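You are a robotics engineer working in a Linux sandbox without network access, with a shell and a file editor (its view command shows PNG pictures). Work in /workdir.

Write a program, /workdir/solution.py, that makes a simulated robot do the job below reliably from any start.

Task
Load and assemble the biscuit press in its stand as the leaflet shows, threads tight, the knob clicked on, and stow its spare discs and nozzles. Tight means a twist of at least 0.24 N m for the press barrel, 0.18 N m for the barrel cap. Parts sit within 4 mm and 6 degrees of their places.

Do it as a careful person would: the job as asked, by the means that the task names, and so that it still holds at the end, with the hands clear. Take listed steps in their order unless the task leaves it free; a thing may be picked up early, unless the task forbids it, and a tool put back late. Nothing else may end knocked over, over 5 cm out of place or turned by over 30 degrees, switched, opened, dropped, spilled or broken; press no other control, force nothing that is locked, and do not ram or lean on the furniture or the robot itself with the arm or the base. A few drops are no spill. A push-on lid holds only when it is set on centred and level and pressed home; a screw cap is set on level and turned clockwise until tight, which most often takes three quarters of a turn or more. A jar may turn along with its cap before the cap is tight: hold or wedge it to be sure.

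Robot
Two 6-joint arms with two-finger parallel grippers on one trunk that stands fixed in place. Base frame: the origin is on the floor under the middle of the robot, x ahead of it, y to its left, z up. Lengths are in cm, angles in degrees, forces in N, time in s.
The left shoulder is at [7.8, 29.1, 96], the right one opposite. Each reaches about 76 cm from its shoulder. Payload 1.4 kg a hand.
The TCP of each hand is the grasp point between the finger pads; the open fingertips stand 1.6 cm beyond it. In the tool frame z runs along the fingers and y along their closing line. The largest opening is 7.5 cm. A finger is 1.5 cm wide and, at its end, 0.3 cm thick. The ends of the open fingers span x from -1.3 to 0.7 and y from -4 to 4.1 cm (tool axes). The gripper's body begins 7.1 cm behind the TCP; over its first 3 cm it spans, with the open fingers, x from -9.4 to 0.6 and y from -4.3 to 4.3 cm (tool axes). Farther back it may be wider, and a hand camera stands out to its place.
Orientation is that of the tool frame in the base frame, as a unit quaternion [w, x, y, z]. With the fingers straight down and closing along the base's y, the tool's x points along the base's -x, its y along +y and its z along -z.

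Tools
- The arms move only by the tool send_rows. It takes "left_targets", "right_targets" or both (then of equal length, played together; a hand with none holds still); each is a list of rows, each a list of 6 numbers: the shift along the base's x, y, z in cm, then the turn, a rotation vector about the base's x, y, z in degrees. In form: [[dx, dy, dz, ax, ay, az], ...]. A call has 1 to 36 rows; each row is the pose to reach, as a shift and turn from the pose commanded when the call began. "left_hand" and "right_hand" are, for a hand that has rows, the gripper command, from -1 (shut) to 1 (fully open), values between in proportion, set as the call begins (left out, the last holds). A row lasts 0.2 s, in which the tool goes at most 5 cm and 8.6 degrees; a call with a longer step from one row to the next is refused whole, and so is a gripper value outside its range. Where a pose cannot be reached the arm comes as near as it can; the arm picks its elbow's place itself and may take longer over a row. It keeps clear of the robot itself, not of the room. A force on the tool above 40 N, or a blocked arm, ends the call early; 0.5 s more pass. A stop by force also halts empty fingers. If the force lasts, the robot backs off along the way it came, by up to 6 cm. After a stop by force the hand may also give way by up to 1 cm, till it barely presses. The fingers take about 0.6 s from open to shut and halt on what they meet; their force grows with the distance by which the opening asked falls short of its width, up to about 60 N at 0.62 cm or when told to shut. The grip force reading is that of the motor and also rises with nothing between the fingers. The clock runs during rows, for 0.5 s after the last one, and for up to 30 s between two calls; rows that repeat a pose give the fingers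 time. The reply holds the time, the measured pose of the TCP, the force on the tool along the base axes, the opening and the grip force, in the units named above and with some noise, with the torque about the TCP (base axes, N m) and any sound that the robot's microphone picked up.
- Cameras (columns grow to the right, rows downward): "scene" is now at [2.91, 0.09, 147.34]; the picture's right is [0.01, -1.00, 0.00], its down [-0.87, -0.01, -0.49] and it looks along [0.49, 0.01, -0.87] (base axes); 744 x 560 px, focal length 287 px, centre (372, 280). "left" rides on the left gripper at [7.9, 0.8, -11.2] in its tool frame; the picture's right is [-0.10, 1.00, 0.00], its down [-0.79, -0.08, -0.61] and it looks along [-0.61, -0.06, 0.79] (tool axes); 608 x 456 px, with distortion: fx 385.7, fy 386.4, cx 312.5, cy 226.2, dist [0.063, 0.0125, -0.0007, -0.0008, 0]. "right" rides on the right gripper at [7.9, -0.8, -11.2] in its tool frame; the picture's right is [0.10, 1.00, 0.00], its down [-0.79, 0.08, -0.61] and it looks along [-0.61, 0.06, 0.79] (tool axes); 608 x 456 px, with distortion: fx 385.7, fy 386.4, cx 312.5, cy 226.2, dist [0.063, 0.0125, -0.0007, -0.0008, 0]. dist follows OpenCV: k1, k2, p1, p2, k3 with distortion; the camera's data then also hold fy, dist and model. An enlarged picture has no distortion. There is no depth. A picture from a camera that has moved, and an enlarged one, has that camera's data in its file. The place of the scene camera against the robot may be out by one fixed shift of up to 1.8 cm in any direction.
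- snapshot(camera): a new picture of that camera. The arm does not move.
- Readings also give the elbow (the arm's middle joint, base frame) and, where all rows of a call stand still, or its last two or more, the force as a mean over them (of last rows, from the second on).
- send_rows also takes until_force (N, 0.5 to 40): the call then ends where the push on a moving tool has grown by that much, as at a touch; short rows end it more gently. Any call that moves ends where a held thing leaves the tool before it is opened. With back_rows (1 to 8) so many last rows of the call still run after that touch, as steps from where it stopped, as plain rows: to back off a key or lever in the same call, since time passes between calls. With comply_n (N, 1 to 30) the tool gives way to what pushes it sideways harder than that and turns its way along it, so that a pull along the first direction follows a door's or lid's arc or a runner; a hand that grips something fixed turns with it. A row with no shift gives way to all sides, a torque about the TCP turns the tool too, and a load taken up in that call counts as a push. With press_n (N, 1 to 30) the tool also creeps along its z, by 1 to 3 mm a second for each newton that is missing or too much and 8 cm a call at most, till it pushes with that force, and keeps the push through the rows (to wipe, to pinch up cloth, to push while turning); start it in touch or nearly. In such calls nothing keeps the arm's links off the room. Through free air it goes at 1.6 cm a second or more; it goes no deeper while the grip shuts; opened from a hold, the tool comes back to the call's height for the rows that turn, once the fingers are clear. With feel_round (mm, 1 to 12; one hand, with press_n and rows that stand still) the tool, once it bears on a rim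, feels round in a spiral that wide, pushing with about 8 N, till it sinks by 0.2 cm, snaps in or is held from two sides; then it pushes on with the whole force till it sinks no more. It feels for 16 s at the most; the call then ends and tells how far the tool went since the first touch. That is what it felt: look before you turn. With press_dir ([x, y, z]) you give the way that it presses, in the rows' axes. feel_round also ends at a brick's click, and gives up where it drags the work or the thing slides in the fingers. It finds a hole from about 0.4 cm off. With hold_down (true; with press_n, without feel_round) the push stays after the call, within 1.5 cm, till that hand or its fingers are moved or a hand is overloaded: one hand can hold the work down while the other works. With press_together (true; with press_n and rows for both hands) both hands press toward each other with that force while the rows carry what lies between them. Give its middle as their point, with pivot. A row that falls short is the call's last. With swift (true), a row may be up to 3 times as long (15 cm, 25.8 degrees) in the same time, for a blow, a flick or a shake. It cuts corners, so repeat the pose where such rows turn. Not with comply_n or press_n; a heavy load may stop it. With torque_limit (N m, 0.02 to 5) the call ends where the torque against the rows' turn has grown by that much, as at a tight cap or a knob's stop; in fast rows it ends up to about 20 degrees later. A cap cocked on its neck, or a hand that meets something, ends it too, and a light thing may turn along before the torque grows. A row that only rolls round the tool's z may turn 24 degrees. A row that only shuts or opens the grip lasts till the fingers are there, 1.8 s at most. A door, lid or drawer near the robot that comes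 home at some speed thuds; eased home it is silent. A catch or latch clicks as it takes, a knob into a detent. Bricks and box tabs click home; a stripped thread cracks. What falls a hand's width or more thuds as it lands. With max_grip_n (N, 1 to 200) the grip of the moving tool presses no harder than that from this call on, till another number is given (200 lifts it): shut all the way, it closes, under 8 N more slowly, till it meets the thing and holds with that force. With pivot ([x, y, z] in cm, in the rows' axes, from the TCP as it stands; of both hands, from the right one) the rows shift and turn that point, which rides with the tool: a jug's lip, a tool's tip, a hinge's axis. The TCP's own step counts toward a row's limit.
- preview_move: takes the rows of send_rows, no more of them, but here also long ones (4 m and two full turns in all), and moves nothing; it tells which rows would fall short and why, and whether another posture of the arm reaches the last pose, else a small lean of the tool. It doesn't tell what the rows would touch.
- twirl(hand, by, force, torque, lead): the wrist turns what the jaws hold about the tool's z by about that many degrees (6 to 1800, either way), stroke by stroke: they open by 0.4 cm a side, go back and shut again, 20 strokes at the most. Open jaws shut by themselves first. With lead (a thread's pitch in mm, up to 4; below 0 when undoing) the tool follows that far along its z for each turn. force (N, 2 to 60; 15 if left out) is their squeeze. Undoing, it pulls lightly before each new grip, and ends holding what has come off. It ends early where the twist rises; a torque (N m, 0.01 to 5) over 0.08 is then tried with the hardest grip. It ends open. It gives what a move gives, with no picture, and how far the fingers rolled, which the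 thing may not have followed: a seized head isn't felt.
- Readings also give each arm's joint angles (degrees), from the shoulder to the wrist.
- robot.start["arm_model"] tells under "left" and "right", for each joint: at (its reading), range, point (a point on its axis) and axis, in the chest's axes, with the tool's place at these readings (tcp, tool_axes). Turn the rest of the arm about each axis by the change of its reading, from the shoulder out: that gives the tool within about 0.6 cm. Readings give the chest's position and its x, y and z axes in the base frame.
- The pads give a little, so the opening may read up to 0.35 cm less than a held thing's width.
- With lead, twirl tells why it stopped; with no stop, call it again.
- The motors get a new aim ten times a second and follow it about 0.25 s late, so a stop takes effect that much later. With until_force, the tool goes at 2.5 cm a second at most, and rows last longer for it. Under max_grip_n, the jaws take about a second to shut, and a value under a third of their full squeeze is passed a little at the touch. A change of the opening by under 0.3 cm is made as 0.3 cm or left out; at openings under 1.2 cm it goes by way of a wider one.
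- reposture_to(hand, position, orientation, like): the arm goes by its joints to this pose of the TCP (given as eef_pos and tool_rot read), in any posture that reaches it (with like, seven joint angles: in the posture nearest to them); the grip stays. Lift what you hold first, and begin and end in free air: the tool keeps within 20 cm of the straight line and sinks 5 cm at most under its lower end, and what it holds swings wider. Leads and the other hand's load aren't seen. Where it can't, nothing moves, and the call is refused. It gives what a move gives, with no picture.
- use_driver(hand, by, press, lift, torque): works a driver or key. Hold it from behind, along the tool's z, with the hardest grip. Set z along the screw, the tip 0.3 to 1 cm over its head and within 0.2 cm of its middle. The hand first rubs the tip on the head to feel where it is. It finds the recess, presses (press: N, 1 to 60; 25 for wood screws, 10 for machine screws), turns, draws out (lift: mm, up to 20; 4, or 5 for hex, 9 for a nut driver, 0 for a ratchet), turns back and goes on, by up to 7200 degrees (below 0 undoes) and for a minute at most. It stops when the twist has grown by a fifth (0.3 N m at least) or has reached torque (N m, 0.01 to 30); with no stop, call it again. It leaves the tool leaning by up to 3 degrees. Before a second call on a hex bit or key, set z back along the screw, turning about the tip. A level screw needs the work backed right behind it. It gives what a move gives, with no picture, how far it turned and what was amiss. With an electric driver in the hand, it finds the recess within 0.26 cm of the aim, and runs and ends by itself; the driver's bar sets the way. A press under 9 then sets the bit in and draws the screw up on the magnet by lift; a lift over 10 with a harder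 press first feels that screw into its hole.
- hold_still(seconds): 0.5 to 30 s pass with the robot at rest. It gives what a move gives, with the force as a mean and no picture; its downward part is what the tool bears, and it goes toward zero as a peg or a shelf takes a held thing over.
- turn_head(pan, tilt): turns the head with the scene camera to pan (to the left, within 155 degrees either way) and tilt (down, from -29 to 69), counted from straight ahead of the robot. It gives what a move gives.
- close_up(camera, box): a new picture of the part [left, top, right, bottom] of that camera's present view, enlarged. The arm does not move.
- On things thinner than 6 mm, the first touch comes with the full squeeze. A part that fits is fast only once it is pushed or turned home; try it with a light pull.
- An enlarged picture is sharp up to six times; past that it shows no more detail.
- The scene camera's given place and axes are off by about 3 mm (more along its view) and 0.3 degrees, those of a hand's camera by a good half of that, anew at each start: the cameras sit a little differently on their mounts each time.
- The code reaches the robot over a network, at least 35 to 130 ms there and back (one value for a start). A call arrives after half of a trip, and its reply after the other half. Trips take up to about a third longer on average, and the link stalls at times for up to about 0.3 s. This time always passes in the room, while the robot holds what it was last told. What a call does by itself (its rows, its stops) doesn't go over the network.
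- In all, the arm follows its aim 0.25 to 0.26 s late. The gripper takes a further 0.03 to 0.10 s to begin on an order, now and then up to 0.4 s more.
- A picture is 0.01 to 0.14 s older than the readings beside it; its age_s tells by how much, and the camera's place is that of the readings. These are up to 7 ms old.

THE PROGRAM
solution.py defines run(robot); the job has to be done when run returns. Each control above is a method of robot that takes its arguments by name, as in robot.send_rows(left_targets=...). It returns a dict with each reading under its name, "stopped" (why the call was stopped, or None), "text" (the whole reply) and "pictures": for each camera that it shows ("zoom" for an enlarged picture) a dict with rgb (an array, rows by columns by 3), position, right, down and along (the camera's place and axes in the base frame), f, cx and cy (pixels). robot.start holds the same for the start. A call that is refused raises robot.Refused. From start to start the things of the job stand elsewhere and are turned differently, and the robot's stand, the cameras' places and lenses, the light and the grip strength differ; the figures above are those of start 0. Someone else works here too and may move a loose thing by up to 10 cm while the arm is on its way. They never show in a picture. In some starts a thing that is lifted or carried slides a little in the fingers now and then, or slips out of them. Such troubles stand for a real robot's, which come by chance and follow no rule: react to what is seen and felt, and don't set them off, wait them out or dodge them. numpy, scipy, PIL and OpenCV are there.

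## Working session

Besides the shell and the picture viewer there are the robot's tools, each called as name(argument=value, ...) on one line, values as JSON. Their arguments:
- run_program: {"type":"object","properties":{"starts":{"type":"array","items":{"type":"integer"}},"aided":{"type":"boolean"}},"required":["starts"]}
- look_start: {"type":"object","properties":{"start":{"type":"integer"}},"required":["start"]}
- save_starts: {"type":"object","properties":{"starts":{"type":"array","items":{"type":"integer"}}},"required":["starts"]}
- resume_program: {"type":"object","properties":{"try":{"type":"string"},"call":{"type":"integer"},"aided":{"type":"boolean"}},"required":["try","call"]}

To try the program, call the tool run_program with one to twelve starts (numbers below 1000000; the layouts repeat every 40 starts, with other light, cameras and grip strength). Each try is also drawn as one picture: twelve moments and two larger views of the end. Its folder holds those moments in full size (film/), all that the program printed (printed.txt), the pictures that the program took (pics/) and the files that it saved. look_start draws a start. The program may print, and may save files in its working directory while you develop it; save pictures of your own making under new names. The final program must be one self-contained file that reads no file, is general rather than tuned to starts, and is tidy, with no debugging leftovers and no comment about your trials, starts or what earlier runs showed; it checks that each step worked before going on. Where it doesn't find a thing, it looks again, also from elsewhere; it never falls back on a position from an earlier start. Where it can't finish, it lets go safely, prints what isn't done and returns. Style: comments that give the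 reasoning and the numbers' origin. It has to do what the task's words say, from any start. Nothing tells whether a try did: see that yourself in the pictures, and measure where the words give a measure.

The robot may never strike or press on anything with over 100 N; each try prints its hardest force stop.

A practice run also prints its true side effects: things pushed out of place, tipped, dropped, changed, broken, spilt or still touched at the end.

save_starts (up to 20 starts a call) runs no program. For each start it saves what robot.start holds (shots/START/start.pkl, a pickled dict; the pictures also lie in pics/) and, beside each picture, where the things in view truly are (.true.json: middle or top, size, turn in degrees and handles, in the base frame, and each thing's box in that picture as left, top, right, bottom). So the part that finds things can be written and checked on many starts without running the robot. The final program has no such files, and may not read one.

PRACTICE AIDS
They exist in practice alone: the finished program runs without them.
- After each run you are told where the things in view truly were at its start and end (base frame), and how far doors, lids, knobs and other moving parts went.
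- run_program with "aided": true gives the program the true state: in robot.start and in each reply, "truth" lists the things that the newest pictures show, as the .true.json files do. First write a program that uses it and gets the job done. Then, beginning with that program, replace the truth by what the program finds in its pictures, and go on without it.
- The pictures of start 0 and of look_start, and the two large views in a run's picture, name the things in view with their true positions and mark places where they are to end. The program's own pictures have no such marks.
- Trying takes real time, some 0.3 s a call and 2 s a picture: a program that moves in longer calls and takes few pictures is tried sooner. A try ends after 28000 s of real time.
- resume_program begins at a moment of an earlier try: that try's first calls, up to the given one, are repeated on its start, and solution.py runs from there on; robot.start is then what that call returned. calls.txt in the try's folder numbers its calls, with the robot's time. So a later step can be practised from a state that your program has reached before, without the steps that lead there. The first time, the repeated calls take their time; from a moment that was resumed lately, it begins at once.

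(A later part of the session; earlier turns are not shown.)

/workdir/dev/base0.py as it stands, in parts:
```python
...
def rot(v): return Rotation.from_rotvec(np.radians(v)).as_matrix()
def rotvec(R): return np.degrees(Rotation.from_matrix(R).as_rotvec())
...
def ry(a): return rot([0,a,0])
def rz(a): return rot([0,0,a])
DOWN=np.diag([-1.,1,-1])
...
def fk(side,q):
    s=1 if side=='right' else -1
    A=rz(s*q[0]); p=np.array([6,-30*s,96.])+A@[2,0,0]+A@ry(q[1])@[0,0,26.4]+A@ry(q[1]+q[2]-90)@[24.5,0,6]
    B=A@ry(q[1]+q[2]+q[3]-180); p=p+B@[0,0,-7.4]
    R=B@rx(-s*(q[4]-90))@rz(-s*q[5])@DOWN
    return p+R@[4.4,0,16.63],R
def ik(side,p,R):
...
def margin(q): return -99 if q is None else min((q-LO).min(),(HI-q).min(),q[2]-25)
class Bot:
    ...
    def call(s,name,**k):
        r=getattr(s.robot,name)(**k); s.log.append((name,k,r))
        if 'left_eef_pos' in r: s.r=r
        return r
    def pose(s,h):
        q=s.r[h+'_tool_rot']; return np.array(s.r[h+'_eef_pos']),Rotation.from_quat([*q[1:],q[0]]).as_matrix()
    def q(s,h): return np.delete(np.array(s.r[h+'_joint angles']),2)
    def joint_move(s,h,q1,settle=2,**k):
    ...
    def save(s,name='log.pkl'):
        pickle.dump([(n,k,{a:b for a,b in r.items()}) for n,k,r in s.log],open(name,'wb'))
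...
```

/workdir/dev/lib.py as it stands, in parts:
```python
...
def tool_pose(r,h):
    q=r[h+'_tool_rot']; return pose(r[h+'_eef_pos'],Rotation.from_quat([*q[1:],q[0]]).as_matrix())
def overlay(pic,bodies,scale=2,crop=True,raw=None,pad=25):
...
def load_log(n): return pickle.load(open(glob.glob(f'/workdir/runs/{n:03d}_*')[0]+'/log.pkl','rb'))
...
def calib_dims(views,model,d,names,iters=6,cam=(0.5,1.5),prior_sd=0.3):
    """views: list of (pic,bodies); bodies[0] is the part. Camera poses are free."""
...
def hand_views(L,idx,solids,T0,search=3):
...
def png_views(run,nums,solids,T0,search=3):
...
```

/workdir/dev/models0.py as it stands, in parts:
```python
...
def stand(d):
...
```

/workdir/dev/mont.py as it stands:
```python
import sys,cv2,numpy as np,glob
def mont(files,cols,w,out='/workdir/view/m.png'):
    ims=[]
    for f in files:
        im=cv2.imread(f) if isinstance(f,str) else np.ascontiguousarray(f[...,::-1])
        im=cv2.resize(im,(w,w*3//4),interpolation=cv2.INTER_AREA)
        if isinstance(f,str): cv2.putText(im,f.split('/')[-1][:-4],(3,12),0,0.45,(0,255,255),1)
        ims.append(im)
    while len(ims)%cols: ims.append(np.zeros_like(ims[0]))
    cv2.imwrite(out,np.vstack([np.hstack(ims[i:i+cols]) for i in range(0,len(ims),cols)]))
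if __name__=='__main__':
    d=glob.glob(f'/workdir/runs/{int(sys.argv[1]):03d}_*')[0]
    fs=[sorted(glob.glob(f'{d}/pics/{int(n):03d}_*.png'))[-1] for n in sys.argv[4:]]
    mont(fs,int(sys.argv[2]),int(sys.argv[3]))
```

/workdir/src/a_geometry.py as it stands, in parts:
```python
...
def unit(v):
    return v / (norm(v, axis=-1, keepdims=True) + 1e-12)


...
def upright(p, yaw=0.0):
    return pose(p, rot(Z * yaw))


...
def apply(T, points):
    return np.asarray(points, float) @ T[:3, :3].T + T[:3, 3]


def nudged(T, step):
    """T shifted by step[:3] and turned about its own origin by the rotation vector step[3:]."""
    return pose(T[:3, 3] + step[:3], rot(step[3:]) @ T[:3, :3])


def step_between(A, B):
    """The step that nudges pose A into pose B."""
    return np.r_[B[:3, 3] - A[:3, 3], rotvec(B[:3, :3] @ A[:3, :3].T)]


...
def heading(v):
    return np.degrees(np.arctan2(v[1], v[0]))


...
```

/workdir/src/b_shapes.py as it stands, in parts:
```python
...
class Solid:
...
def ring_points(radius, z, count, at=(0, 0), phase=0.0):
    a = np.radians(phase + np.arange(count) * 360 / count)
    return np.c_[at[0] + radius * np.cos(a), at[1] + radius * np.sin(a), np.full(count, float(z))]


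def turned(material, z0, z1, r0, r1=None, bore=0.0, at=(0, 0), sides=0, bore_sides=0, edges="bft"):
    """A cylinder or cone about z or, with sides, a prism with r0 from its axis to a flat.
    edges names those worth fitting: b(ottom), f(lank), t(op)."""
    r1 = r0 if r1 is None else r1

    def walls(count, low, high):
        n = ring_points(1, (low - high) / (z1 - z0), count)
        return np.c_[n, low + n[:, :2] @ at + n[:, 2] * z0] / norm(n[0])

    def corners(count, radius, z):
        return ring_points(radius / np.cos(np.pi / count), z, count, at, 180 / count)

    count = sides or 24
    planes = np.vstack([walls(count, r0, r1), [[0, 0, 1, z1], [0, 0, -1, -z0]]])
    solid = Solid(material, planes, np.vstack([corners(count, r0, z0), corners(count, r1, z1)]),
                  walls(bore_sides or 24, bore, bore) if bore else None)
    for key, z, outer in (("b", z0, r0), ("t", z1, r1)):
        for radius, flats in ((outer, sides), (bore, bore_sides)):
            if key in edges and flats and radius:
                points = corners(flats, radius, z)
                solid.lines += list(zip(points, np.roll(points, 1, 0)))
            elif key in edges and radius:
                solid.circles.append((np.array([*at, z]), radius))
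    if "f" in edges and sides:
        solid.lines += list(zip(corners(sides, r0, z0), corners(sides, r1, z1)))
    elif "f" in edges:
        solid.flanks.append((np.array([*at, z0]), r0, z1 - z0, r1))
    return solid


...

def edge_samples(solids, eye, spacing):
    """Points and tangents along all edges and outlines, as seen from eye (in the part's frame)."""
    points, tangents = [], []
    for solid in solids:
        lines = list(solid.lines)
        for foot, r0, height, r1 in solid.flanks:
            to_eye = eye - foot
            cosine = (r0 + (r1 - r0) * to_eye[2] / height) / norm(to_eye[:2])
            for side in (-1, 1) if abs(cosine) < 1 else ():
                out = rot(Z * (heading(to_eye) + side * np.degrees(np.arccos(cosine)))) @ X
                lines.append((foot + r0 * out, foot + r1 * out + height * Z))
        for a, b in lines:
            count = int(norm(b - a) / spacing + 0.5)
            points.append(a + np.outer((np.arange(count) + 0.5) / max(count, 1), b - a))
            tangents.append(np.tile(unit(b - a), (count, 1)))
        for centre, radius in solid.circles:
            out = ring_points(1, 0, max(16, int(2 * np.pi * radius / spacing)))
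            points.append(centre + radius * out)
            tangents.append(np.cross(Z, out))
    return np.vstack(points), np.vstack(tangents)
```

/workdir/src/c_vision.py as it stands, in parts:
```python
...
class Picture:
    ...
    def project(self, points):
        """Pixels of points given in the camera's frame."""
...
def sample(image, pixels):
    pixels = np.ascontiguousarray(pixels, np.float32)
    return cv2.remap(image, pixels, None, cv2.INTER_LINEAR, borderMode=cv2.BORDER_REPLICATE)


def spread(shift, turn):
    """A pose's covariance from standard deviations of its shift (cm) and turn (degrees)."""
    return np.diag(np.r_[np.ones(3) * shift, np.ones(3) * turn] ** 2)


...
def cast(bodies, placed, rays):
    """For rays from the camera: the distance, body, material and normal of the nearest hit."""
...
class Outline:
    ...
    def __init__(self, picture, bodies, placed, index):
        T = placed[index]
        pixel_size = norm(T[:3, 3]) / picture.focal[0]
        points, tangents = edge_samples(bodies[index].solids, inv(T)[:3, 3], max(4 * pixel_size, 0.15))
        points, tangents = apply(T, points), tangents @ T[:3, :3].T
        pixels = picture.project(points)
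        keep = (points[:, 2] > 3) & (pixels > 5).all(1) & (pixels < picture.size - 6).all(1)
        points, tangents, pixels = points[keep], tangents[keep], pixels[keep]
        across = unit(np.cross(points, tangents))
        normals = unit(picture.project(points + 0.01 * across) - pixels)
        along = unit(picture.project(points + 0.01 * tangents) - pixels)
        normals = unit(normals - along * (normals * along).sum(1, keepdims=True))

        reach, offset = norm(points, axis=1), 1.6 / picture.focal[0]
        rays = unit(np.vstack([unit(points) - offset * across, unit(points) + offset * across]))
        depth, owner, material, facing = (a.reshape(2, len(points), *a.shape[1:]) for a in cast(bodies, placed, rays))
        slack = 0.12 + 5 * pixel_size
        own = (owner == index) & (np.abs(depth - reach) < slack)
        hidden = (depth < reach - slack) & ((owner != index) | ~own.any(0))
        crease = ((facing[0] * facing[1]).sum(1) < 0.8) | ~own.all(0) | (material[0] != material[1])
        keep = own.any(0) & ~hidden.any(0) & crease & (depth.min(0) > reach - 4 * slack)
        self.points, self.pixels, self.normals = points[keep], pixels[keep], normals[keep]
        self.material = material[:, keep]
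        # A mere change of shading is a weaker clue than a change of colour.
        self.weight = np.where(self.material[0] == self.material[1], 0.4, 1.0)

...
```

View /workdir/view/m.png

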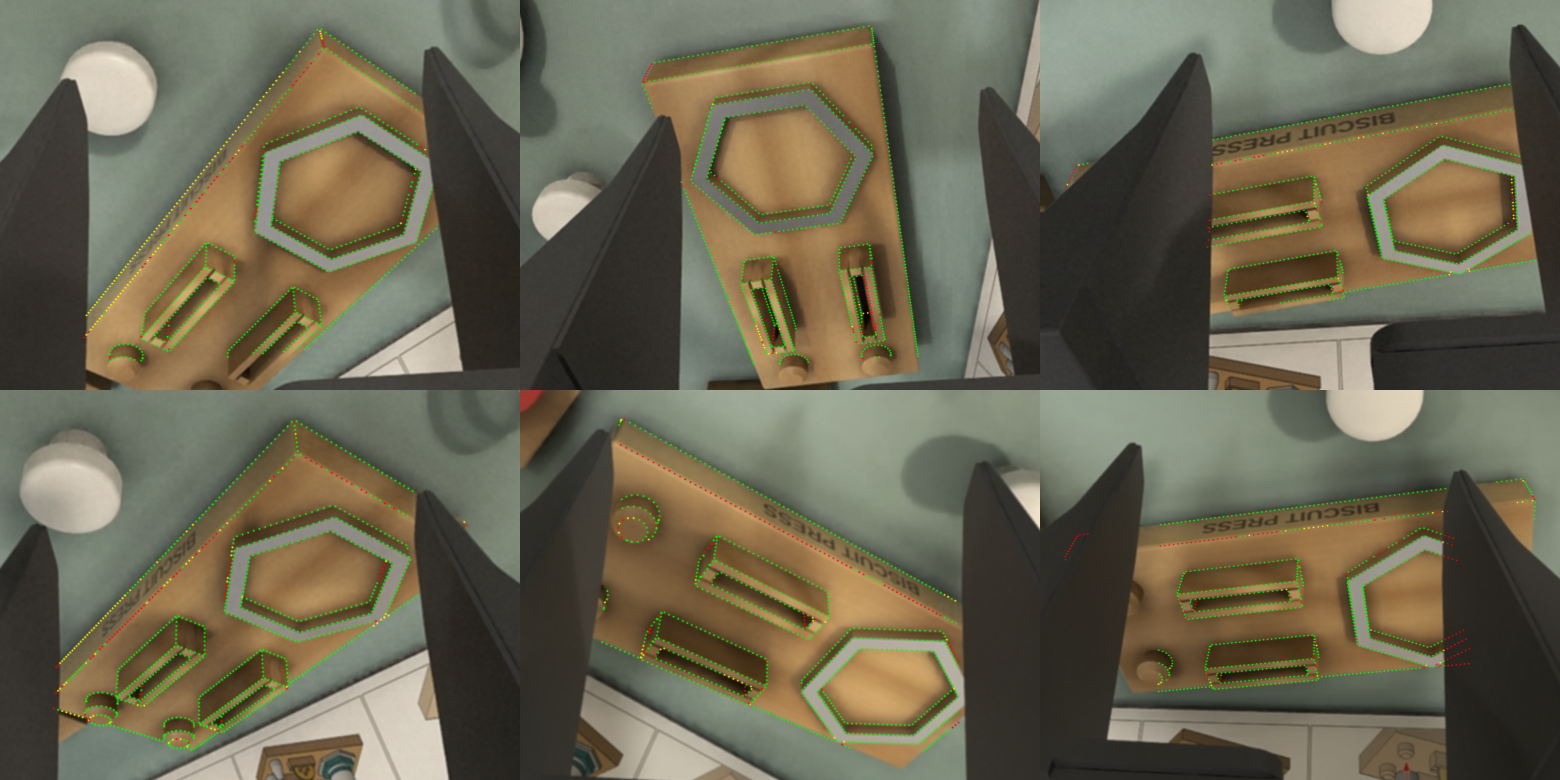

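```bash
cd /workdir; cat > dev/an4.py <<'EOF'
exec(open('/workdir/dev/lib.py').read())
import base0
L=load_log(6); T0=upright([44.6,-1.9,73.37],-80)
d=dict(L=20.96,W=9.48,H=1.83,sx=-5.8,so=3.52,si=2.87,sh=0.62,kx=2.5,ky=2.4,kl=5.38,kw=1.51,kh=1.61,il=4.46,iw=0.71,px=8.3,py=2.4,pr=0.83,ph=0.8,pr2=0.55,ph2=1.17)
idx=[i for i,(n,k,r) in enumerate(L[:74]) if n in('snapshot',) and i>4]
V=hand_views(L,idx,stand(d),T0)
d=calib_dims(V,stand,d,[k for k in d if k not in('sx','px','ky','py','kx')],iters=5)
out=[]
for i,(pic,B) in zip(idx,V):
    h=L[i][1]['camera']; rr=[x[2] for x in L[:i+1] if 'left_eef_pos' in x[2]][-1]
    C=fit(pic,B,spread(2,5)); T=tool_pose(rr,h); q=base0.ik(h,T[:3,3],T[:3,:3]); qt=base0.ik(h,B[1].pose[:3,3],B[1].pose[:3,:3])
    mount=inv(T)@Picture(L[i][2]['pictures'][h]).pose
    print(h[0],q.round(0),qt-q,mount[:3,3])
    out.append((h,q,pic.pose,C,mount,rr[h+'_contact_force']))
pickle.dump(out,open('dev/an4.pkl','wb'))
EOF
python3 dev/an4.py
```

```text
score 0.73 rms 0.47 L=20.962(0.008) W=9.505(0.006) H=1.759(0.007) so=3.508(0.002) si=2.854(0.003) sh=0.639(0.005) kl=5.408(0.005) kw=1.501(0.004) kh=1.634(0.004) il=4.458(0.010) iw=0.698(0.005) pr=0.817(0.004) ph=0.870(0.013) pr2=0.704(0.006) ph2=1.075(0.011)
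l [ 52.  48.  59.  72.  87. 104.] [-0.49  2.16 -2.51  3.16  1.36 -0.51] [  7.87   0.74 -11.41]
l [ 38.  27.  95.  55.  96. -28.] [-0.07  1.38 -0.35  0.84  1.22  0.07] [  7.91   0.84 -11.38]
l [42. 30. 84. 57. 83. 59.] [-1.09  1.27 -1.01  2.02  0.79 -1.15] [  7.9    0.75 -11.4 ]
l [42. 33. 83. 63. 83. 27.] [-0.96  1.3  -0.93  1.53  1.05 -0.84] [  7.88   0.8  -11.39]
l [55. 43. 70. 63. 92. 89.] [-0.84  2.26 -2.82  3.5   0.88 -0.38] [  7.85   0.74 -11.38]
l [47. 42. 70. 71. 89. 63.] [-0.62  1.89 -2.03  2.41  1.16 -0.59] [  7.87   0.81 -11.4 ]
l [ 29.  26.  96.  54.  91. -50.] [ 0.16  1.95 -2.25  2.96  1.35  0.27] [  7.9    0.84 -11.39]
l [ 44.  31.  80.  75. 101.   6.] [-0.62  1.18 -0.75  1.23  1.2  -0.25] [  7.89   0.86 -11.4 ]
l [ 34.  36.  79.  65. 102. -39.] [ 0.04  2.23 -3.03  3.43  1.25  0.19] [  7.95   0.83 -11.4 ]
l [ 43.  35.  89.  57. 104. -20.] [-0.3   1.46 -0.71  1.25  1.35 -0.14] [  7.89   0.86 -11.39]
l [51. 22. 98. 45. 85. 98.] [-1.22  1.45 -1.1   2.62  0.59 -1.11] [  7.88   0.69 -11.39]
l [ 38.  33.  83.  57. 101. -68.] [-0.5   1.55 -1.63  2.2   0.57 -0.54] [  7.92   0.83 -11.42]
l [51. 42. 69. 73. 89. 53.] [-0.98  1.35 -1.15  1.88  1.36 -0.83] [  7.87   0.79 -11.43]
l [ 30.  38.  78.  61.  95. -59.] [-0.1   2.75 -3.67  3.88  0.92 -0.16] [  7.92   0.82 -11.37]
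l [52. 43. 66. 67. 87. 89.] [-0.83  2.26 -2.88  3.38  1.25 -0.43] [  7.87   0.78 -11.38]
l [35. 28. 98. 57. 73. 36.] [ 0.82  1.96 -2.85  3.7   2.7   2.03] [  7.9    0.73 -11.38]
r [ 48.  17. 104.  64. 108.   4.] [-1.87  3.04 -2.19  2.07  0.65 -4.  ] [  7.86  -0.75 -11.19]
r [ 26.  42.  67.  77.  91. -45.] [-0.44  3.1  -3.78  3.42  0.54 -2.04] [  7.88  -0.82 -11.17]
r [ 33.  40.  72.  77.  94. -25.] [-0.68  3.22 -3.29  3.    0.44 -2.56] [  7.81  -0.81 -11.19]
r [ 39.  26.  92.  64. 102. -23.] [-1.04  3.08 -2.5   2.68  0.52 -3.  ] [  7.86  -0.78 -11.18]
r [46. 31. 83. 63. 84. 83.] [-1.49  3.83 -3.95  4.63  1.42 -3.11] [  7.88  -0.77 -11.18]
r [ 40.  23. 104.  52.  96.  10.] [-1.42  3.64 -3.3   3.39  0.22 -3.83] [  7.89  -0.76 -11.17]
r [ 45.  53.  43.  81.  90. 103.] [-1.17  3.91 -5.07  4.81  1.64 -2.99] [  7.93  -0.75 -11.13]
r [ 49.  27.  97.  38.  86. 104.] [-1.79  3.49 -2.94  4.12  0.86 -3.72] [  7.87  -0.77 -11.17]
r [43. 42. 72. 78. 86. 47.] [-0.89  4.57 -5.89  5.19  1.21 -2.44] [  7.86  -0.77 -11.19]
r [36. 32. 93. 61. 87. 17.] [-1.36  3.8  -3.95  3.8   0.25 -3.79] [  7.87  -0.78 -11.16]
r [ 38.  19. 102.  55.  82.  54.] [-1.58  3.9  -3.69  4.3   0.81 -3.47] [  7.87  -0.73 -11.19]
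r [ 50.  30.  91.  43.  94. 110.] [-1.64  2.91 -2.3   3.48  0.78 -3.69] [  7.87  -0.77 -11.17]
r [ 27.  38.  76.  71.  92. -41.] [-0.16  3.02 -3.52  3.34  0.68 -2.04] [  7.84  -0.78 -11.18]
r [ 43.  20. 104.  49.  81.  58.] [-1.85  3.76 -3.45  4.3   0.71 -3.89] [  7.87  -0.79 -11.17]
r [52. 31. 82. 63. 87. 85.] [-1.61  3.79 -3.74  4.23  1.17 -3.22] [  7.88  -0.73 -11.15]
r [45. 32. 83. 71. 95. 33.] [-1.1   3.75 -4.03  3.75  0.97 -2.9 ] [  7.86  -0.77 -11.18]
```

```bash
cd /workdir; cat > dev/an5.py <<'EOF'
exec(open('/workdir/dev/lib.py').read())
import base0
D=pickle.load(open('dev/an4.pkl','rb'))
def feats(q):
    s=lambda a:np.sin(np.radians(a))
    return s(q[1]),s(q[1]+q[2]),s(q[1]+q[2]+q[3]-180)
def model(x,h,q,mount,kind):
    a,b,c=feats(q); dq=x[:6].copy()
    if kind>=1:
        dq[1]+=x[15]*(a-.5)+x[16]*(b-.9); dq[2]+=x[17]*(b-.9); dq[3]+=x[18]*c
        dq[4]+=x[19]*np.sin(np.radians(q[4]-90))
    p,R=base0.fk(h,q+dq)
    return nudged(pose(p,R)@nudged(mount,x[6:12]),np.r_[x[12:15],0,0,0])
for kind in (0,1):
  for h in ('left','right'):
    E=[e for e in D if e[0]==h]
    sd=np.r_[[3]*6,[.2]*3,[.2]*3,[.2]*3,[3]*5]
    def res(x,raw=False):
        r=[step_between(model(x,h,q,m,kind),P) for _,q,P,C,m,f in E]
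        if raw: return np.array(r)
        return np.r_[np.concatenate([np.linalg.solve(np.linalg.cholesky(e[3]+spread(.03,.08)),ri) for e,ri in zip(E,r)]),x/sd]
    s=least_squares(res,np.zeros(20)); r=res(s.x,True)
    at=np.array([apply(P@inv(model(s.x,h,q,m,kind)),[44.6,-1.9,75])-[44.6,-1.9,75] for _,q,P,C,m,f in E])
    print(kind,h,f'cost {2*s.cost/len(E)/6:.2f}',s.x,'\n   rms',r.std(0),'at stand',at.std(0))
    if kind==1:
        for e,ri,a in zip(E,r,at): print('   ',e[1].round(0),ri,a,e[5])
EOF
python3 dev/an5.py
```

```text
0 left cost 2.31 [-0.33  0.2   1.31  0.96  0.83 -0.2  -0.11  0.03 -0.16 -0.16 -0.28 -0.01  0.63 -0.3   0.03  0.    0.    0.    0.    0.  ] 
   rms [0.15 0.31 0.19 0.58 0.3  0.25] at stand [0.09 0.07 0.1 ]
0 right cost 3.38 [-0.82  0.18  1.    2.71  0.32 -2.67 -0.26  0.08 -0.05  0.43 -0.49 -0.03  1.16  0.56 -0.44  0.    0.    0.    0.    0.  ] 
   rms [0.18 0.17 0.16 0.27 0.48 0.22] at stand [0.09 0.13 0.09]
1 left cost 1.94 [-0.41  0.22  0.38  1.76  0.8  -0.27 -0.14  0.02  0.08 -0.22 -0.24 -0.    0.5  -0.26 -0.05  0.72 -1.43 -1.82 -0.72 -0.45] 
   rms [0.15 0.3  0.2  0.54 0.3  0.25] at stand [0.08 0.07 0.08]
    [ 52.  48.  59.  72.  87. 104.] [-0.2  -0.15 -0.22  0.34 -0.18 -0.16] [-0.09 -0.05 -0.08] [-3.9, 4.1, -1.2]
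    [ 38.  27.  95.  55.  96. -28.] [-0.26 -0.12 -0.29  0.06 -0.55  0.02] [-0.02 -0.09 -0.19] [2.6, -2.6, 0.1]
    [42. 30. 84. 57. 83. 59.] [ 0.05  0.3  -0.   -0.44 -0.04 -0.22] [0.06 0.02 0.02] [-2.3, 3.2, -0.7]
    [42. 33. 83. 63. 83. 27.] [ 0.04  0.23 -0.14 -0.41 -0.27 -0.04] [0.15 0.04 0.01] [-2.6, 3.2, -0.8]
    [55. 43. 70. 63. 92. 89.] [ 0.08 -0.19  0.02  0.12  0.27  0.3 ] [-0.09 -0.03 -0.06] [-2.9, 3.8, -1.4]
    [47. 42. 70. 71. 89. 63.] [-0.08 -0.09 -0.09 -0.13 -0.13 -0.11] [-0.02 -0.18 -0.05] [2.2, -1.6, 0.3]
    [ 29.  26.  96.  54.  91. -50.] [ 0.01 -0.29  0.31  0.72  0.1  -0.01] [-0.04  0.01 -0.02] [3.6, -2.1, -0.5]
    [ 44.  31.  80.  75. 101.   6.] [-0.17  0.06 -0.19 -0.04 -0.39  0.23] [ 0.08  0.11 -0.06] [-1.9, 3.5, -0.8]
    [ 34.  36.  79.  65. 102. -39.] [-0.07 -0.33  0.34  0.7   0.06  0.04] [-0.08  0.    0.08] [-4.1, 2.3, -0.5]
    [ 43.  35.  89.  57. 104. -20.] [-0.21 -0.04 -0.16  0.14 -0.64  0.05] [ 0.05  0.03 -0.06] [3.0, -2.5, 0.2]
    [51. 22. 98. 45. 85. 98.] [ 0.13  0.12  0.03 -0.12  0.26 -0.1 ] [ 0.02  0.02 -0.09] [3.8, -3.2, -0.2]
    [ 38.  33.  83.  57. 101. -68.] [ 0.08  0.05  0.08  0.   -0.02 -0.12] [0.05 0.05 0.07] [-4.6, 2.6, -0.6]
    [51. 42. 69. 73. 89. 53.] [ 0.01  0.2  -0.13 -0.12 -0.31 -0.02] [ 0.15  0.14 -0.01] [-2.3, 4.1, -1.2]
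    [ 30.  38.  78.  61.  95. -59.] [ 0.22 -0.26  0.2   0.6   0.54 -0.18] [-0.08 -0.01 -0.04] [4.4, -2.4, 0.4]
    [52. 43. 66. 67. 87. 89.] [ 0.11 -0.15 -0.06  0.22 -0.06  0.27] [0.09 0.04 0.  ] [-3.0, 4.9, -1.4]
    [35. 28. 98. 57. 73. 36.] [-0.31 -1.04  0.4   1.86 -0.23  0.82] [-0.07  0.07  0.17] [3.3, -2.0, -0.7]
1 right cost 2.55 [-0.5   1.46 -0.95  3.42  0.45 -2.32 -0.34  0.14  0.35  0.26 -0.45 -0.03  0.84  0.05  0.   -0.83  0.57 -2.15 -1.05 -0.09] 
   rms [0.13 0.18 0.15 0.31 0.35 0.22] at stand [0.1  0.12 0.08]
    [ 48.  17. 104.  64. 108.   4.] [ 0.15 -0.26 -0.    0.31  0.03  0.02] [ 0.13 -0.11  0.06] [0.5, 0.5, 1.4]
    [ 26.  42.  67.  77.  91. -45.] [-0.1  -0.    0.12 -0.1  -0.47 -0.22] [ 0.2  -0.05  0.09] [-4.5, -2.9, -0.2]
    [ 33.  40.  72.  77.  94. -25.] [-0.1  -0.06 -0.15  0.12 -0.07 -0.03] [-0.05 -0.01 -0.1 ] [3.0, 1.0, 0.4]
    [ 39.  26.  92.  64. 102. -23.] [-0.03 -0.16 -0.03  0.04 -0.03 -0.02] [-0.01 -0.14 -0.01] [2.6, 1.9, 1.0]
    [46. 31. 83. 63. 84. 83.] [ 0.    0.1  -0.15 -0.54 -0.09 -0.24] [ 0.01 -0.23 -0.04] [-2.6, -3.5, -0.8]
    [ 40.  23. 104.  52.  96.  10.] [ 0.18 -0.17  0.06  0.41  0.46  0.47] [-0.11  0.15 -0.01] [1.8, 3.3, -0.3]
    [ 45.  53.  43.  81.  90. 103.] [-0.24  0.08 -0.35 -0.38 -0.73 -0.01] [ 0.09 -0.1  -0.11] [-5.2, -4.6, -2.0]
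    [ 49.  27.  97.  38.  86. 104.] [ 0.05  0.   -0.25 -0.1  -0.32  0.01] [ 0.18 -0.04 -0.12] [3.7, 3.6, -0.8]
    [43. 42. 72. 78. 86. 47.] [-0.04  0.4   0.07 -0.46  0.18 -0.24] [-0.13  0.11  0.01] [-4.3, -3.1, -0.7]
    [36. 32. 93. 61. 87. 17.] [ 0.22 -0.23  0.04  0.66  0.49  0.46] [-0.06  0.17  0.01] [3.3, 2.1, -0.4]
    [ 38.  19. 102.  55.  82.  54.] [ 0.05 -0.1   0.16  0.    0.3   0.03] [-0.08 -0.09  0.04] [3.1, 1.3, 0.7]
    [ 50.  30.  91.  43.  94. 110.] [-0.17 -0.01 -0.19  0.17 -0.5   0.2 ] [ 0.08  0.11 -0.08] [-3.4, -3.9, -0.5]
    [ 27.  38.  76.  71.  92. -41.] [-0.14  0.19  0.17 -0.17 -0.54  0.05] [0.08 0.12 0.15] [-4.4, -2.4, -0.7]
    [ 43.  20. 104.  49.  81.  58.] [ 0.11 -0.21  0.1   0.07  0.26  0.18] [-0.01 -0.11 -0.  ] [3.6, 2.4, -0.3]
    [52. 31. 82. 63. 87. 85.] [ 0.04  0.16 -0.19 -0.22 -0.12 -0.26] [ 0.05 -0.04 -0.11] [-2.6, -3.4, -0.6]
    [45. 32. 83. 71. 95. 33.] [-0.08  0.15  0.02  0.03 -0.01 -0.08] [-0.07  0.13  0.03] [-2.6, -0.5, 0.3]
```

```bash
cd /workdir; cat >> dev/models0.py <<'EOF'
def G(d): return type('o',(),d)
RING0=dict(a=2.8,h=1.6,b=2.3,lh=0.4,lb=1.9)
def ring(d):
    g=G(d); return [turned("teal",0,g.lh,g.a,bore=g.lb,sides=6,edges="bft"),turned("teal",g.lh,g.h,g.a,bore=g.b,sides=6,edges="bft")]
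CAP0=dict(r=2.67,h=1.5,b=0.5,rb=2.7)
def cap(d):
    g=G(d); return [turned("teal",0,g.h,g.rb,g.r,bore=g.b)]
KNOB0=dict(r=1.8,h=2.9,sr=1.0,sh=1.6,ch=2.65,cr=1.55)
def knob(d):
    g=G(d); return [turned("white",0,g.sh,g.sr,edges="bf"),turned("white",g.sh,g.ch,g.r,edges="bft"),turned("white",g.ch,g.h,g.r,g.cr,edges="ft")]
PL0=dict(r=1.9,h=0.6,rr=0.35,H=9.2,ch=8.95,cr=0.2)
def plunger(d):
    g=G(d); return [turned("white",0,g.h,g.r),turned("steel",g.h,g.ch,g.rr,edges="bft"),turned("steel",g.ch,g.H,g.rr,g.cr,edges="t")]
NZ0=dict(r=1.22,h=1.3,H=3.8,tr=0.55,tb=0.43)
def nozzle(d):
    g=G(d); return [turned("steel",0,g.h,g.r,edges="bf"),turned("steel",g.h,g.H,g.r,g.tr,bore=g.tb,edges="ft")]
BA0=dict(r=2.2,b=2.0,H=10,z0=1.4,z1=2.1,rb=2.21,tr=2.25,t0=0.2,t1=0.85)
def barrel(d):
    g=G(d); return [turned("glass",0,g.H,g.r,bore=g.b),turned("teal",g.z0,g.z1,g.rb,bore=g.r-.05)]
ROLL0=dict(r=1.75,h=5,c=0.15)
def roll(d):
    g=G(d); return [turned("yellow",0,g.h,g.r)]
DISC0=dict(r=2.2,h=0.4)
def disc(d,m='red'):
    g=G(d); return [turned(m,-g.h/2,g.h/2,g.r)]
EOF
cat > dev/an6.py <<'EOF'
exec(open('/workdir/dev/lib.py').read())
ims=[]
def go(run,nums,model,d,T,fixed):
    V=png_views(run,nums,model(d),T,search=2.5); print([round(v[1][0].score,2) for v in V])
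    d=calib_dims(V,model,d,[k for k in d if k not in fixed],iters=7,cam=(1,2))
    ims.extend(overlay(*v) for v in V[:2])
go(5,[59,62,7],ring,RING0,upright([29.5,21.8,73],70),['a'])
go(5,[42,38,13],cap,CAP0,upright([31.3,34.1,73]),['rb'])
go(5,[45,49,28,14],knob,KNOB0,upright([33.6,.5,73]),['r'])
go(5,[52,56,9],plunger,PL0,upright([47.8,24.3,73]),['r','H'])
go(6,[106,109],nozzle,NZ0,upright([30.6,-7.6,73]),['H'])
R=rot(Z*91)@rot(Y*90)
for R in (rot(Z*91)@rot(Y*90),):
    go(5,[32,35,12],barrel,BA0,pose([40.6,19.6,75.25],R)@pose([0,0,-5]),['H','t0','t1','tr'])
mont(ims,4,400)
EOF
python3 dev/an6.py
```

```text
[np.float64(0.67), np.float64(0.64), np.float64(0.66)]
score 0.78 rms 0.23 h=1.583(0.007) b=2.301(0.002) lh=0.394(0.006) lb=1.788(0.003)
[np.float64(0.75), np.float64(0.77), np.float64(0.77)]
score 0.80 rms 0.23 r=2.721(0.011) h=1.518(0.025) b=0.483(0.005)
[np.float64(0.53), np.float64(0.51), np.float64(0.59), np.float64(0.57)]
score 0.58 rms 0.54 h=2.779(0.020) sr=1.055(0.015) sh=1.436(0.020) ch=2.320(0.047) cr=1.611(0.008)
[np.float64(0.64), np.float64(0.65), np.float64(0.73)]
score 0.80 rms 0.26 h=0.665(0.013) rr=0.396(0.003) ch=9.074(0.017) cr=0.278(0.009)
[np.float64(0.67), np.float64(0.96)]
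score 0.96 rms 0.17 r=1.249(0.017) h=1.028(0.295) tr=0.552(0.008) tb=0.437(0.007)
[np.float64(0.67), np.float64(0.73), np.float64(0.74)]
score 0.73 rms 0.53 r=2.350(0.008) b=2.128(0.009) z0=1.297(0.038) z1=2.080(0.033) rb=2.301(0.017)
```

View /workdir/view/m.png

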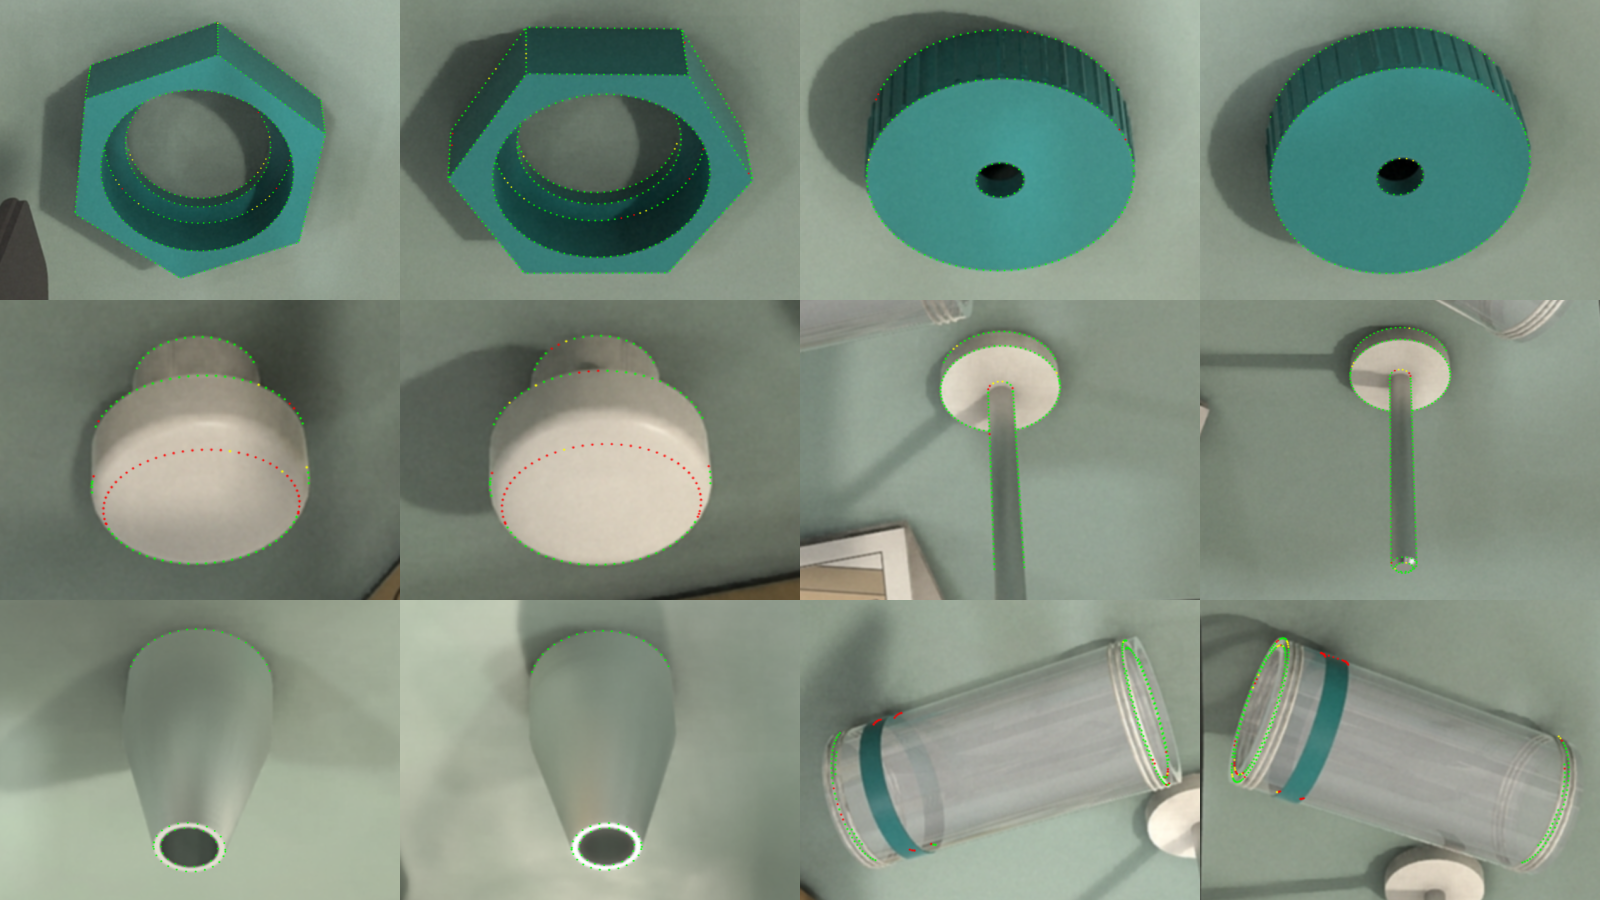

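```bash
cd /workdir; python3 - <<'EOF'
import re
s=open('src/b_shapes.py').read()
old=s[s.index('def edge_samples'):]
new='''def edge_samples(solids, eye, spacing):
    """Points along all edges and outlines as seen from eye (in the part's frame), their tangents,
    and whether each lies on a smooth flank."""
    points, tangents, smooth = [], [], []
    for solid in solids:
        lines = [(a, b, False) for a, b in solid.lines]
        for foot, r0, height, r1 in solid.flanks:
            to_eye = eye - foot
            cosine = (r0 + (r1 - r0) * to_eye[2] / height) / norm(to_eye[:2])
            for side in (-1, 1) if abs(cosine) < 1 else ():
                out = rot(Z * (heading(to_eye) + side * np.degrees(np.arccos(cosine)))) @ X
                lines.append((foot + r0 * out, foot + r1 * out + height * Z, True))
        for a, b, flank in lines:
            count = int(norm(b - a) / spacing + 0.5)
            points.append(a + np.outer((np.arange(count) + 0.5) / max(count, 1), b - a))
            tangents.append(np.tile(unit(b - a), (count, 1)))
            smooth += [flank] * count
        for centre, radius in solid.circles:
            out = ring_points(1, 0, max(16, int(2 * np.pi * radius / spacing)))
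            points.append(centre + radius * out)
            tangents.append(np.cross(Z, out))
            smooth += [False] * len(out)
    return np.vstack(points), np.vstack(tangents), np.array(smooth)

'''
s=s.replace(old,new)
s=s.replace('''    def walls(count, low, high):
        n = ring_points(1, (low - high) / (z1 - z0), count)
        return np.c_[n, low + n[:, :2] @ at + n[:, 2] * z0] / norm(n[0])
''','''    def walls(flats, low, high, scale):
        """Round walls are 24-sided ones that lie just within the solid, so they hide none of its edges."""
        scale = 1 if flats else scale
        n = ring_points(1, scale * (low - high) / (z1 - z0), flats or 24)
        return np.c_[n, scale * low + n[:, :2] @ at + n[:, 2] * z0] / norm(n[0])
''').replace("walls(count, r0, r1), [[","walls(sides, r0, r1, 0.99), [[").replace("walls(bore_sides or 24, bore, bore) if","walls(bore_sides, bore, bore, 1) if")
open('src/b_shapes.py','w').write(s)
s=open('src/c_vision.py').read()
s=s.replace("points, tangents = edge_samples(","points, tangents, smooth = edge_samples(")
s=s.replace("points, tangents, pixels = points[keep], tangents[keep], pixels[keep]","points, tangents, smooth, pixels = points[keep], tangents[keep], smooth[keep], pixels[keep]")
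a=s.index("        reach, offset = norm(points"); b=s.index("        self.points, self.pixels, self.normals = points[keep]")
s=s[:a]+'''        # One ray to each point tells whether it is in sight; one to either side what borders on it.
        reach, offset = norm(points, axis=1), 1.6 / picture.focal[0]
        rays = unit(np.vstack([unit(points) + side * offset * across for side in (-1, 1, 0)]))
        depth, owner, material, facing = (a.reshape(3, len(points), *a.shape[1:]) for a in cast(bodies, placed, rays))
        in_sight = depth[2] > reach - 0.08
        covered = (depth[:2] < reach - np.where(owner[:2] == index, np.where(smooth, 2.0, 0.8), 0.15)).any(0)
        own = (owner[:2] == index) & (depth[:2] < reach + 0.8)
        crease = ((facing[0] * facing[1]).sum(1) < 0.8) | ~own.all(0) | (material[0] != material[1])
        keep = in_sight & ~covered & own.any(0) & crease
'''+s[b:]
s=s.replace("self.material = material[:, keep]","self.material = material[:2, keep]")
s=s.replace('''        self.weight = np.where(self.material[0] == self.material[1], 0.4, 1.0)''','''        self.weight = np.where(self.material[0] == self.material[1], 0.4, 1.0)''')
open('src/c_vision.py','w').write(s)
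EOF
cat >> dev/models0.py <<'EOF'
BA0=dict(r=2.2,H=10,z0=1.3,z1=2.0,rb=2.215)
def barrel(d):
    g=G(d); return [turned("glass",0,g.H,g.r,edges="f"),turned("teal",g.z0,g.z1,g.rb,edges="bt")]
KNOB0=dict(r=1.8,h=2.88,sr=1.05,sh=1.55,ch=2.5,cr=1.6)
def knob(d):
    g=G(d); return [turned("white",0,g.sh,g.sr,edges="bf"),turned("white",g.sh,g.ch,g.r,edges="bft"),turned("white",g.ch,g.h,g.r,g.cr,edges="ft")]
EOF
cat > dev/an6.py <<'EOF'
exec(open('/workdir/dev/lib.py').read())
ims=[]
def go(run,nums,model,d,T,fixed):
    V=png_views(run,nums,model(d),T,search=2.5); print([round(float(v[1][0].score),2) for v in V])
    d=calib_dims(V,model,d,[k for k in d if k not in fixed],iters=7,cam=(1,2))
    ims.extend(overlay(*v) for v in V[:2]); return V
go(5,[45,49,28,14],knob,KNOB0,upright([33.6,.5,73]),['r','h'])
go(6,[106,109],nozzle,NZ0,upright([30.6,-7.6,73]),['H'])
R=rot(Z*91)@rot(Y*90)
V=go(5,[32,35,12],barrel,BA0,pose([40.6,19.6,75.25],R)@pose([0,0,-5]),['H','r','z0'])
for pic,B in V[:2]:
    T=inv(pic.pose)@B[0].pose; eye=inv(T)[:3,3]; a0=heading(eye)
    zs=np.arange(-1,11,0.015); an=np.radians(a0+np.arange(-60,60,.4))
    P=np.stack([2.2*np.cos(an)[:,None]+0*zs,2.2*np.sin(an)[:,None]+0*zs,zs+0*an[:,None]],-1)
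    im=sample(pic.rgb,pic.project(apply(T,P.reshape(-1,3))).reshape(len(an),len(zs),2)).astype(np.uint8)
    pr=im[100:200].mean((0,2)); pk=[round(float(zs[i]),2) for i in range(5,len(zs)-5) if pr[i]==pr[i-5:i+6].max() and pr[i]-pr[max(i-10,0):i+10].min()>6]; print(pk)
    for z in range(11): cv2.line(im,(int((z+1)/.015),0),(int((z+1)/.015),30),(255,0,0))
    ims.append(im)
mont(ims,4,400)
EOF
python3 dev/an6.py
```

```text
[0.57, 0.5, 0.66, 0.62]
score 0.60 rms 0.53 sr=0.987(0.008) sh=1.567(0.010) ch=2.570(0.015) cr=1.626(0.006)
[0.85, 0.89]
score 0.88 rms 0.20 r=1.248(0.009) h=1.286(0.026) tr=0.553(0.007) tb=0.437(0.007)
[0.65, 0.64, 0.62]
score 0.65 rms 0.33 z1=2.013(0.006) rb=2.250(0.008)
[0.11, 0.31, 0.5, 1.19, 2.08, 3.67, 9.38, 9.58, 9.79, 10.1, 10.28, 10.52]
[-0.62, -0.02, 0.17, 0.38, 0.58, 1.22, 2.11, 2.17, 7.43, 9.38, 9.59, 9.8]
```

View /workdir/view/m.png

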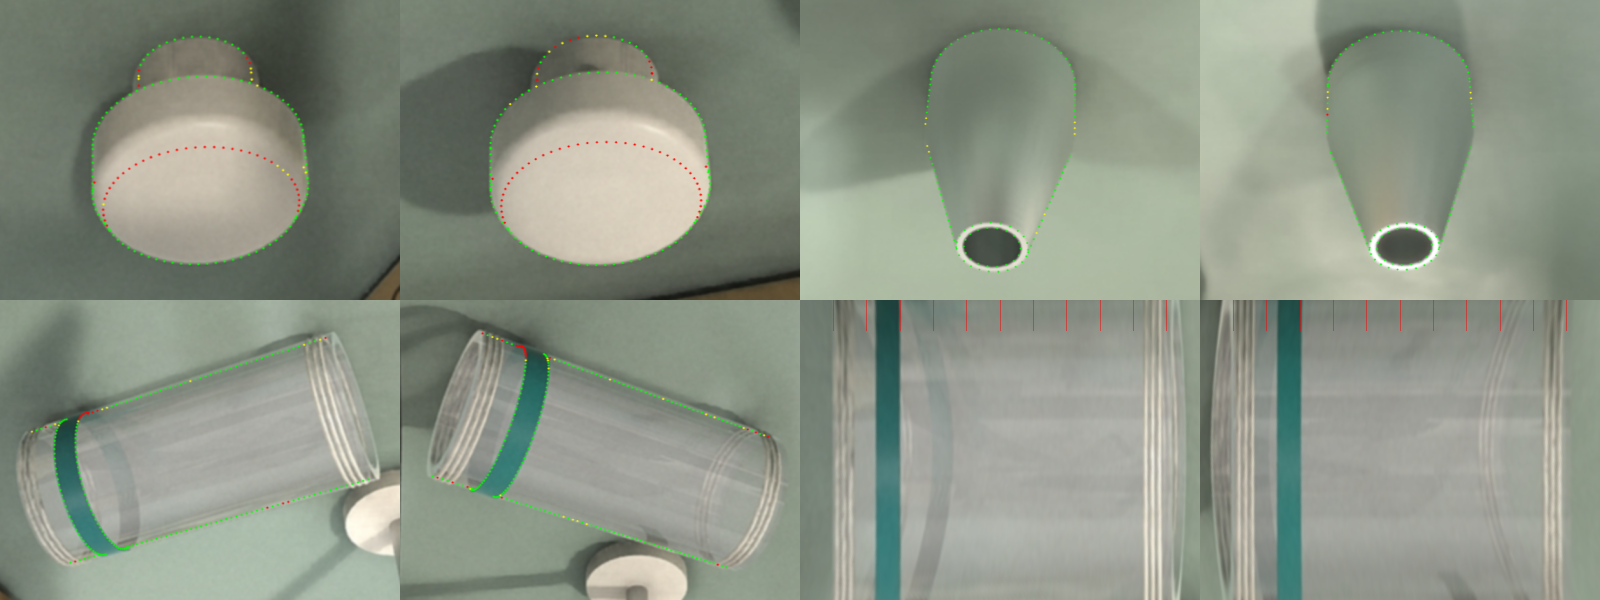

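```bash
cd /workdir
cat > dev/exp3.py <<'EOF'
def run(robot):
    b=Bot(robot); rng=np.random.default_rng(1); h='left'
    park=np.array([-45,0,95,80,90,0.])
    b.joint_move('right',park)
    qc=ik('left',np.array([42,10,92.]),rz(-30)@ry(-15)@DOWN)
    b.joint_move('left',qc,settle=3)
    def jstep(d,n=1,**k):
        nonlocal qc
        p0,R0=fk(h,qc); qc=qc+d; p,R=fk(h,qc)
        return b.call('send_rows',left_targets=[[*map(float,p-p0),*map(float,rotvec(R@R0.T))]]*n,**k)
    sg=np.array([1,1,-1,1,1,1.])
    for s,n in ((1,30),(-1,45)):
        for i in range(n): jstep(sg*s*0.2)
    print('ramp end',len(b.log))
    # touch
    b.joint_move('left',ik('left',np.array([39,32,80.]),DOWN),settle=3,left_hand=-1)
    def show(t): print(t,b.pose(h)[0],b.q(h),b.r['left_contact_force'],b.r['left_moment'],b.r['stopped'])
    show('above')
    r=b.call('send_rows',left_targets=[[0,0,-0.5*i,0,0,0] for i in range(1,16)],until_force=6); show('touch'); print(r['text'])
    b.call('hold_still',seconds=1); show('hold')
    for i in range(4): b.call('send_rows',left_targets=[[0,0,-0.3,0,0,0]]*3); show('push')
    b.call('send_rows',left_targets=[[0,0,i,0,0,0] for i in (1,2,3,4,5,5,5)]); show('up5')
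    b.call('send_rows',left_targets=[[0,0,-i,0,0,0] for i in (1,2,3,3)]); show('down3')
    r=b.call('send_rows',left_targets=[[0]*6]*20,press_n=10); show('press'); print(r['text'])
    b.call('hold_still',seconds=1); show('hold')
    b.call('send_rows',left_targets=[[0,0,i,0,0,0] for i in (1,2,3,4,5,5,5)]); show('up5')
    b.joint_move('left',ik('left',np.array([30,30,92.]),DOWN),settle=3,left_hand=1)
    p0,R0=b.pose(h); out=[]
    while len(out)<260:
        az=rng.uniform(-75,25); r_=rng.uniform(10,30); p=np.array([6+r_*np.cos(np.radians(az)),30+r_*np.sin(np.radians(az)),rng.uniform(75,95)])
        R=rz(az+rng.uniform(-115,115))@ry(-rng.uniform(-30,45))@DOWN; q=ik(h,p,R)
        if margin(q)<3 or q[2]<112 or p[0]<15: continue
        r=b.call('preview_move',left_targets=[[*map(float,p-p0),*map(float,rotvec(R@R0.T))]])
        out.append((q,r['text']))
        if len(out)<6: print(q,r['text'],list(r))
    pickle.dump(out,open('prev.pkl','wb'))
    b.save()
EOF
cat dev/base0.py dev/exp3.py > solution.py
```

```text
(no output)
```

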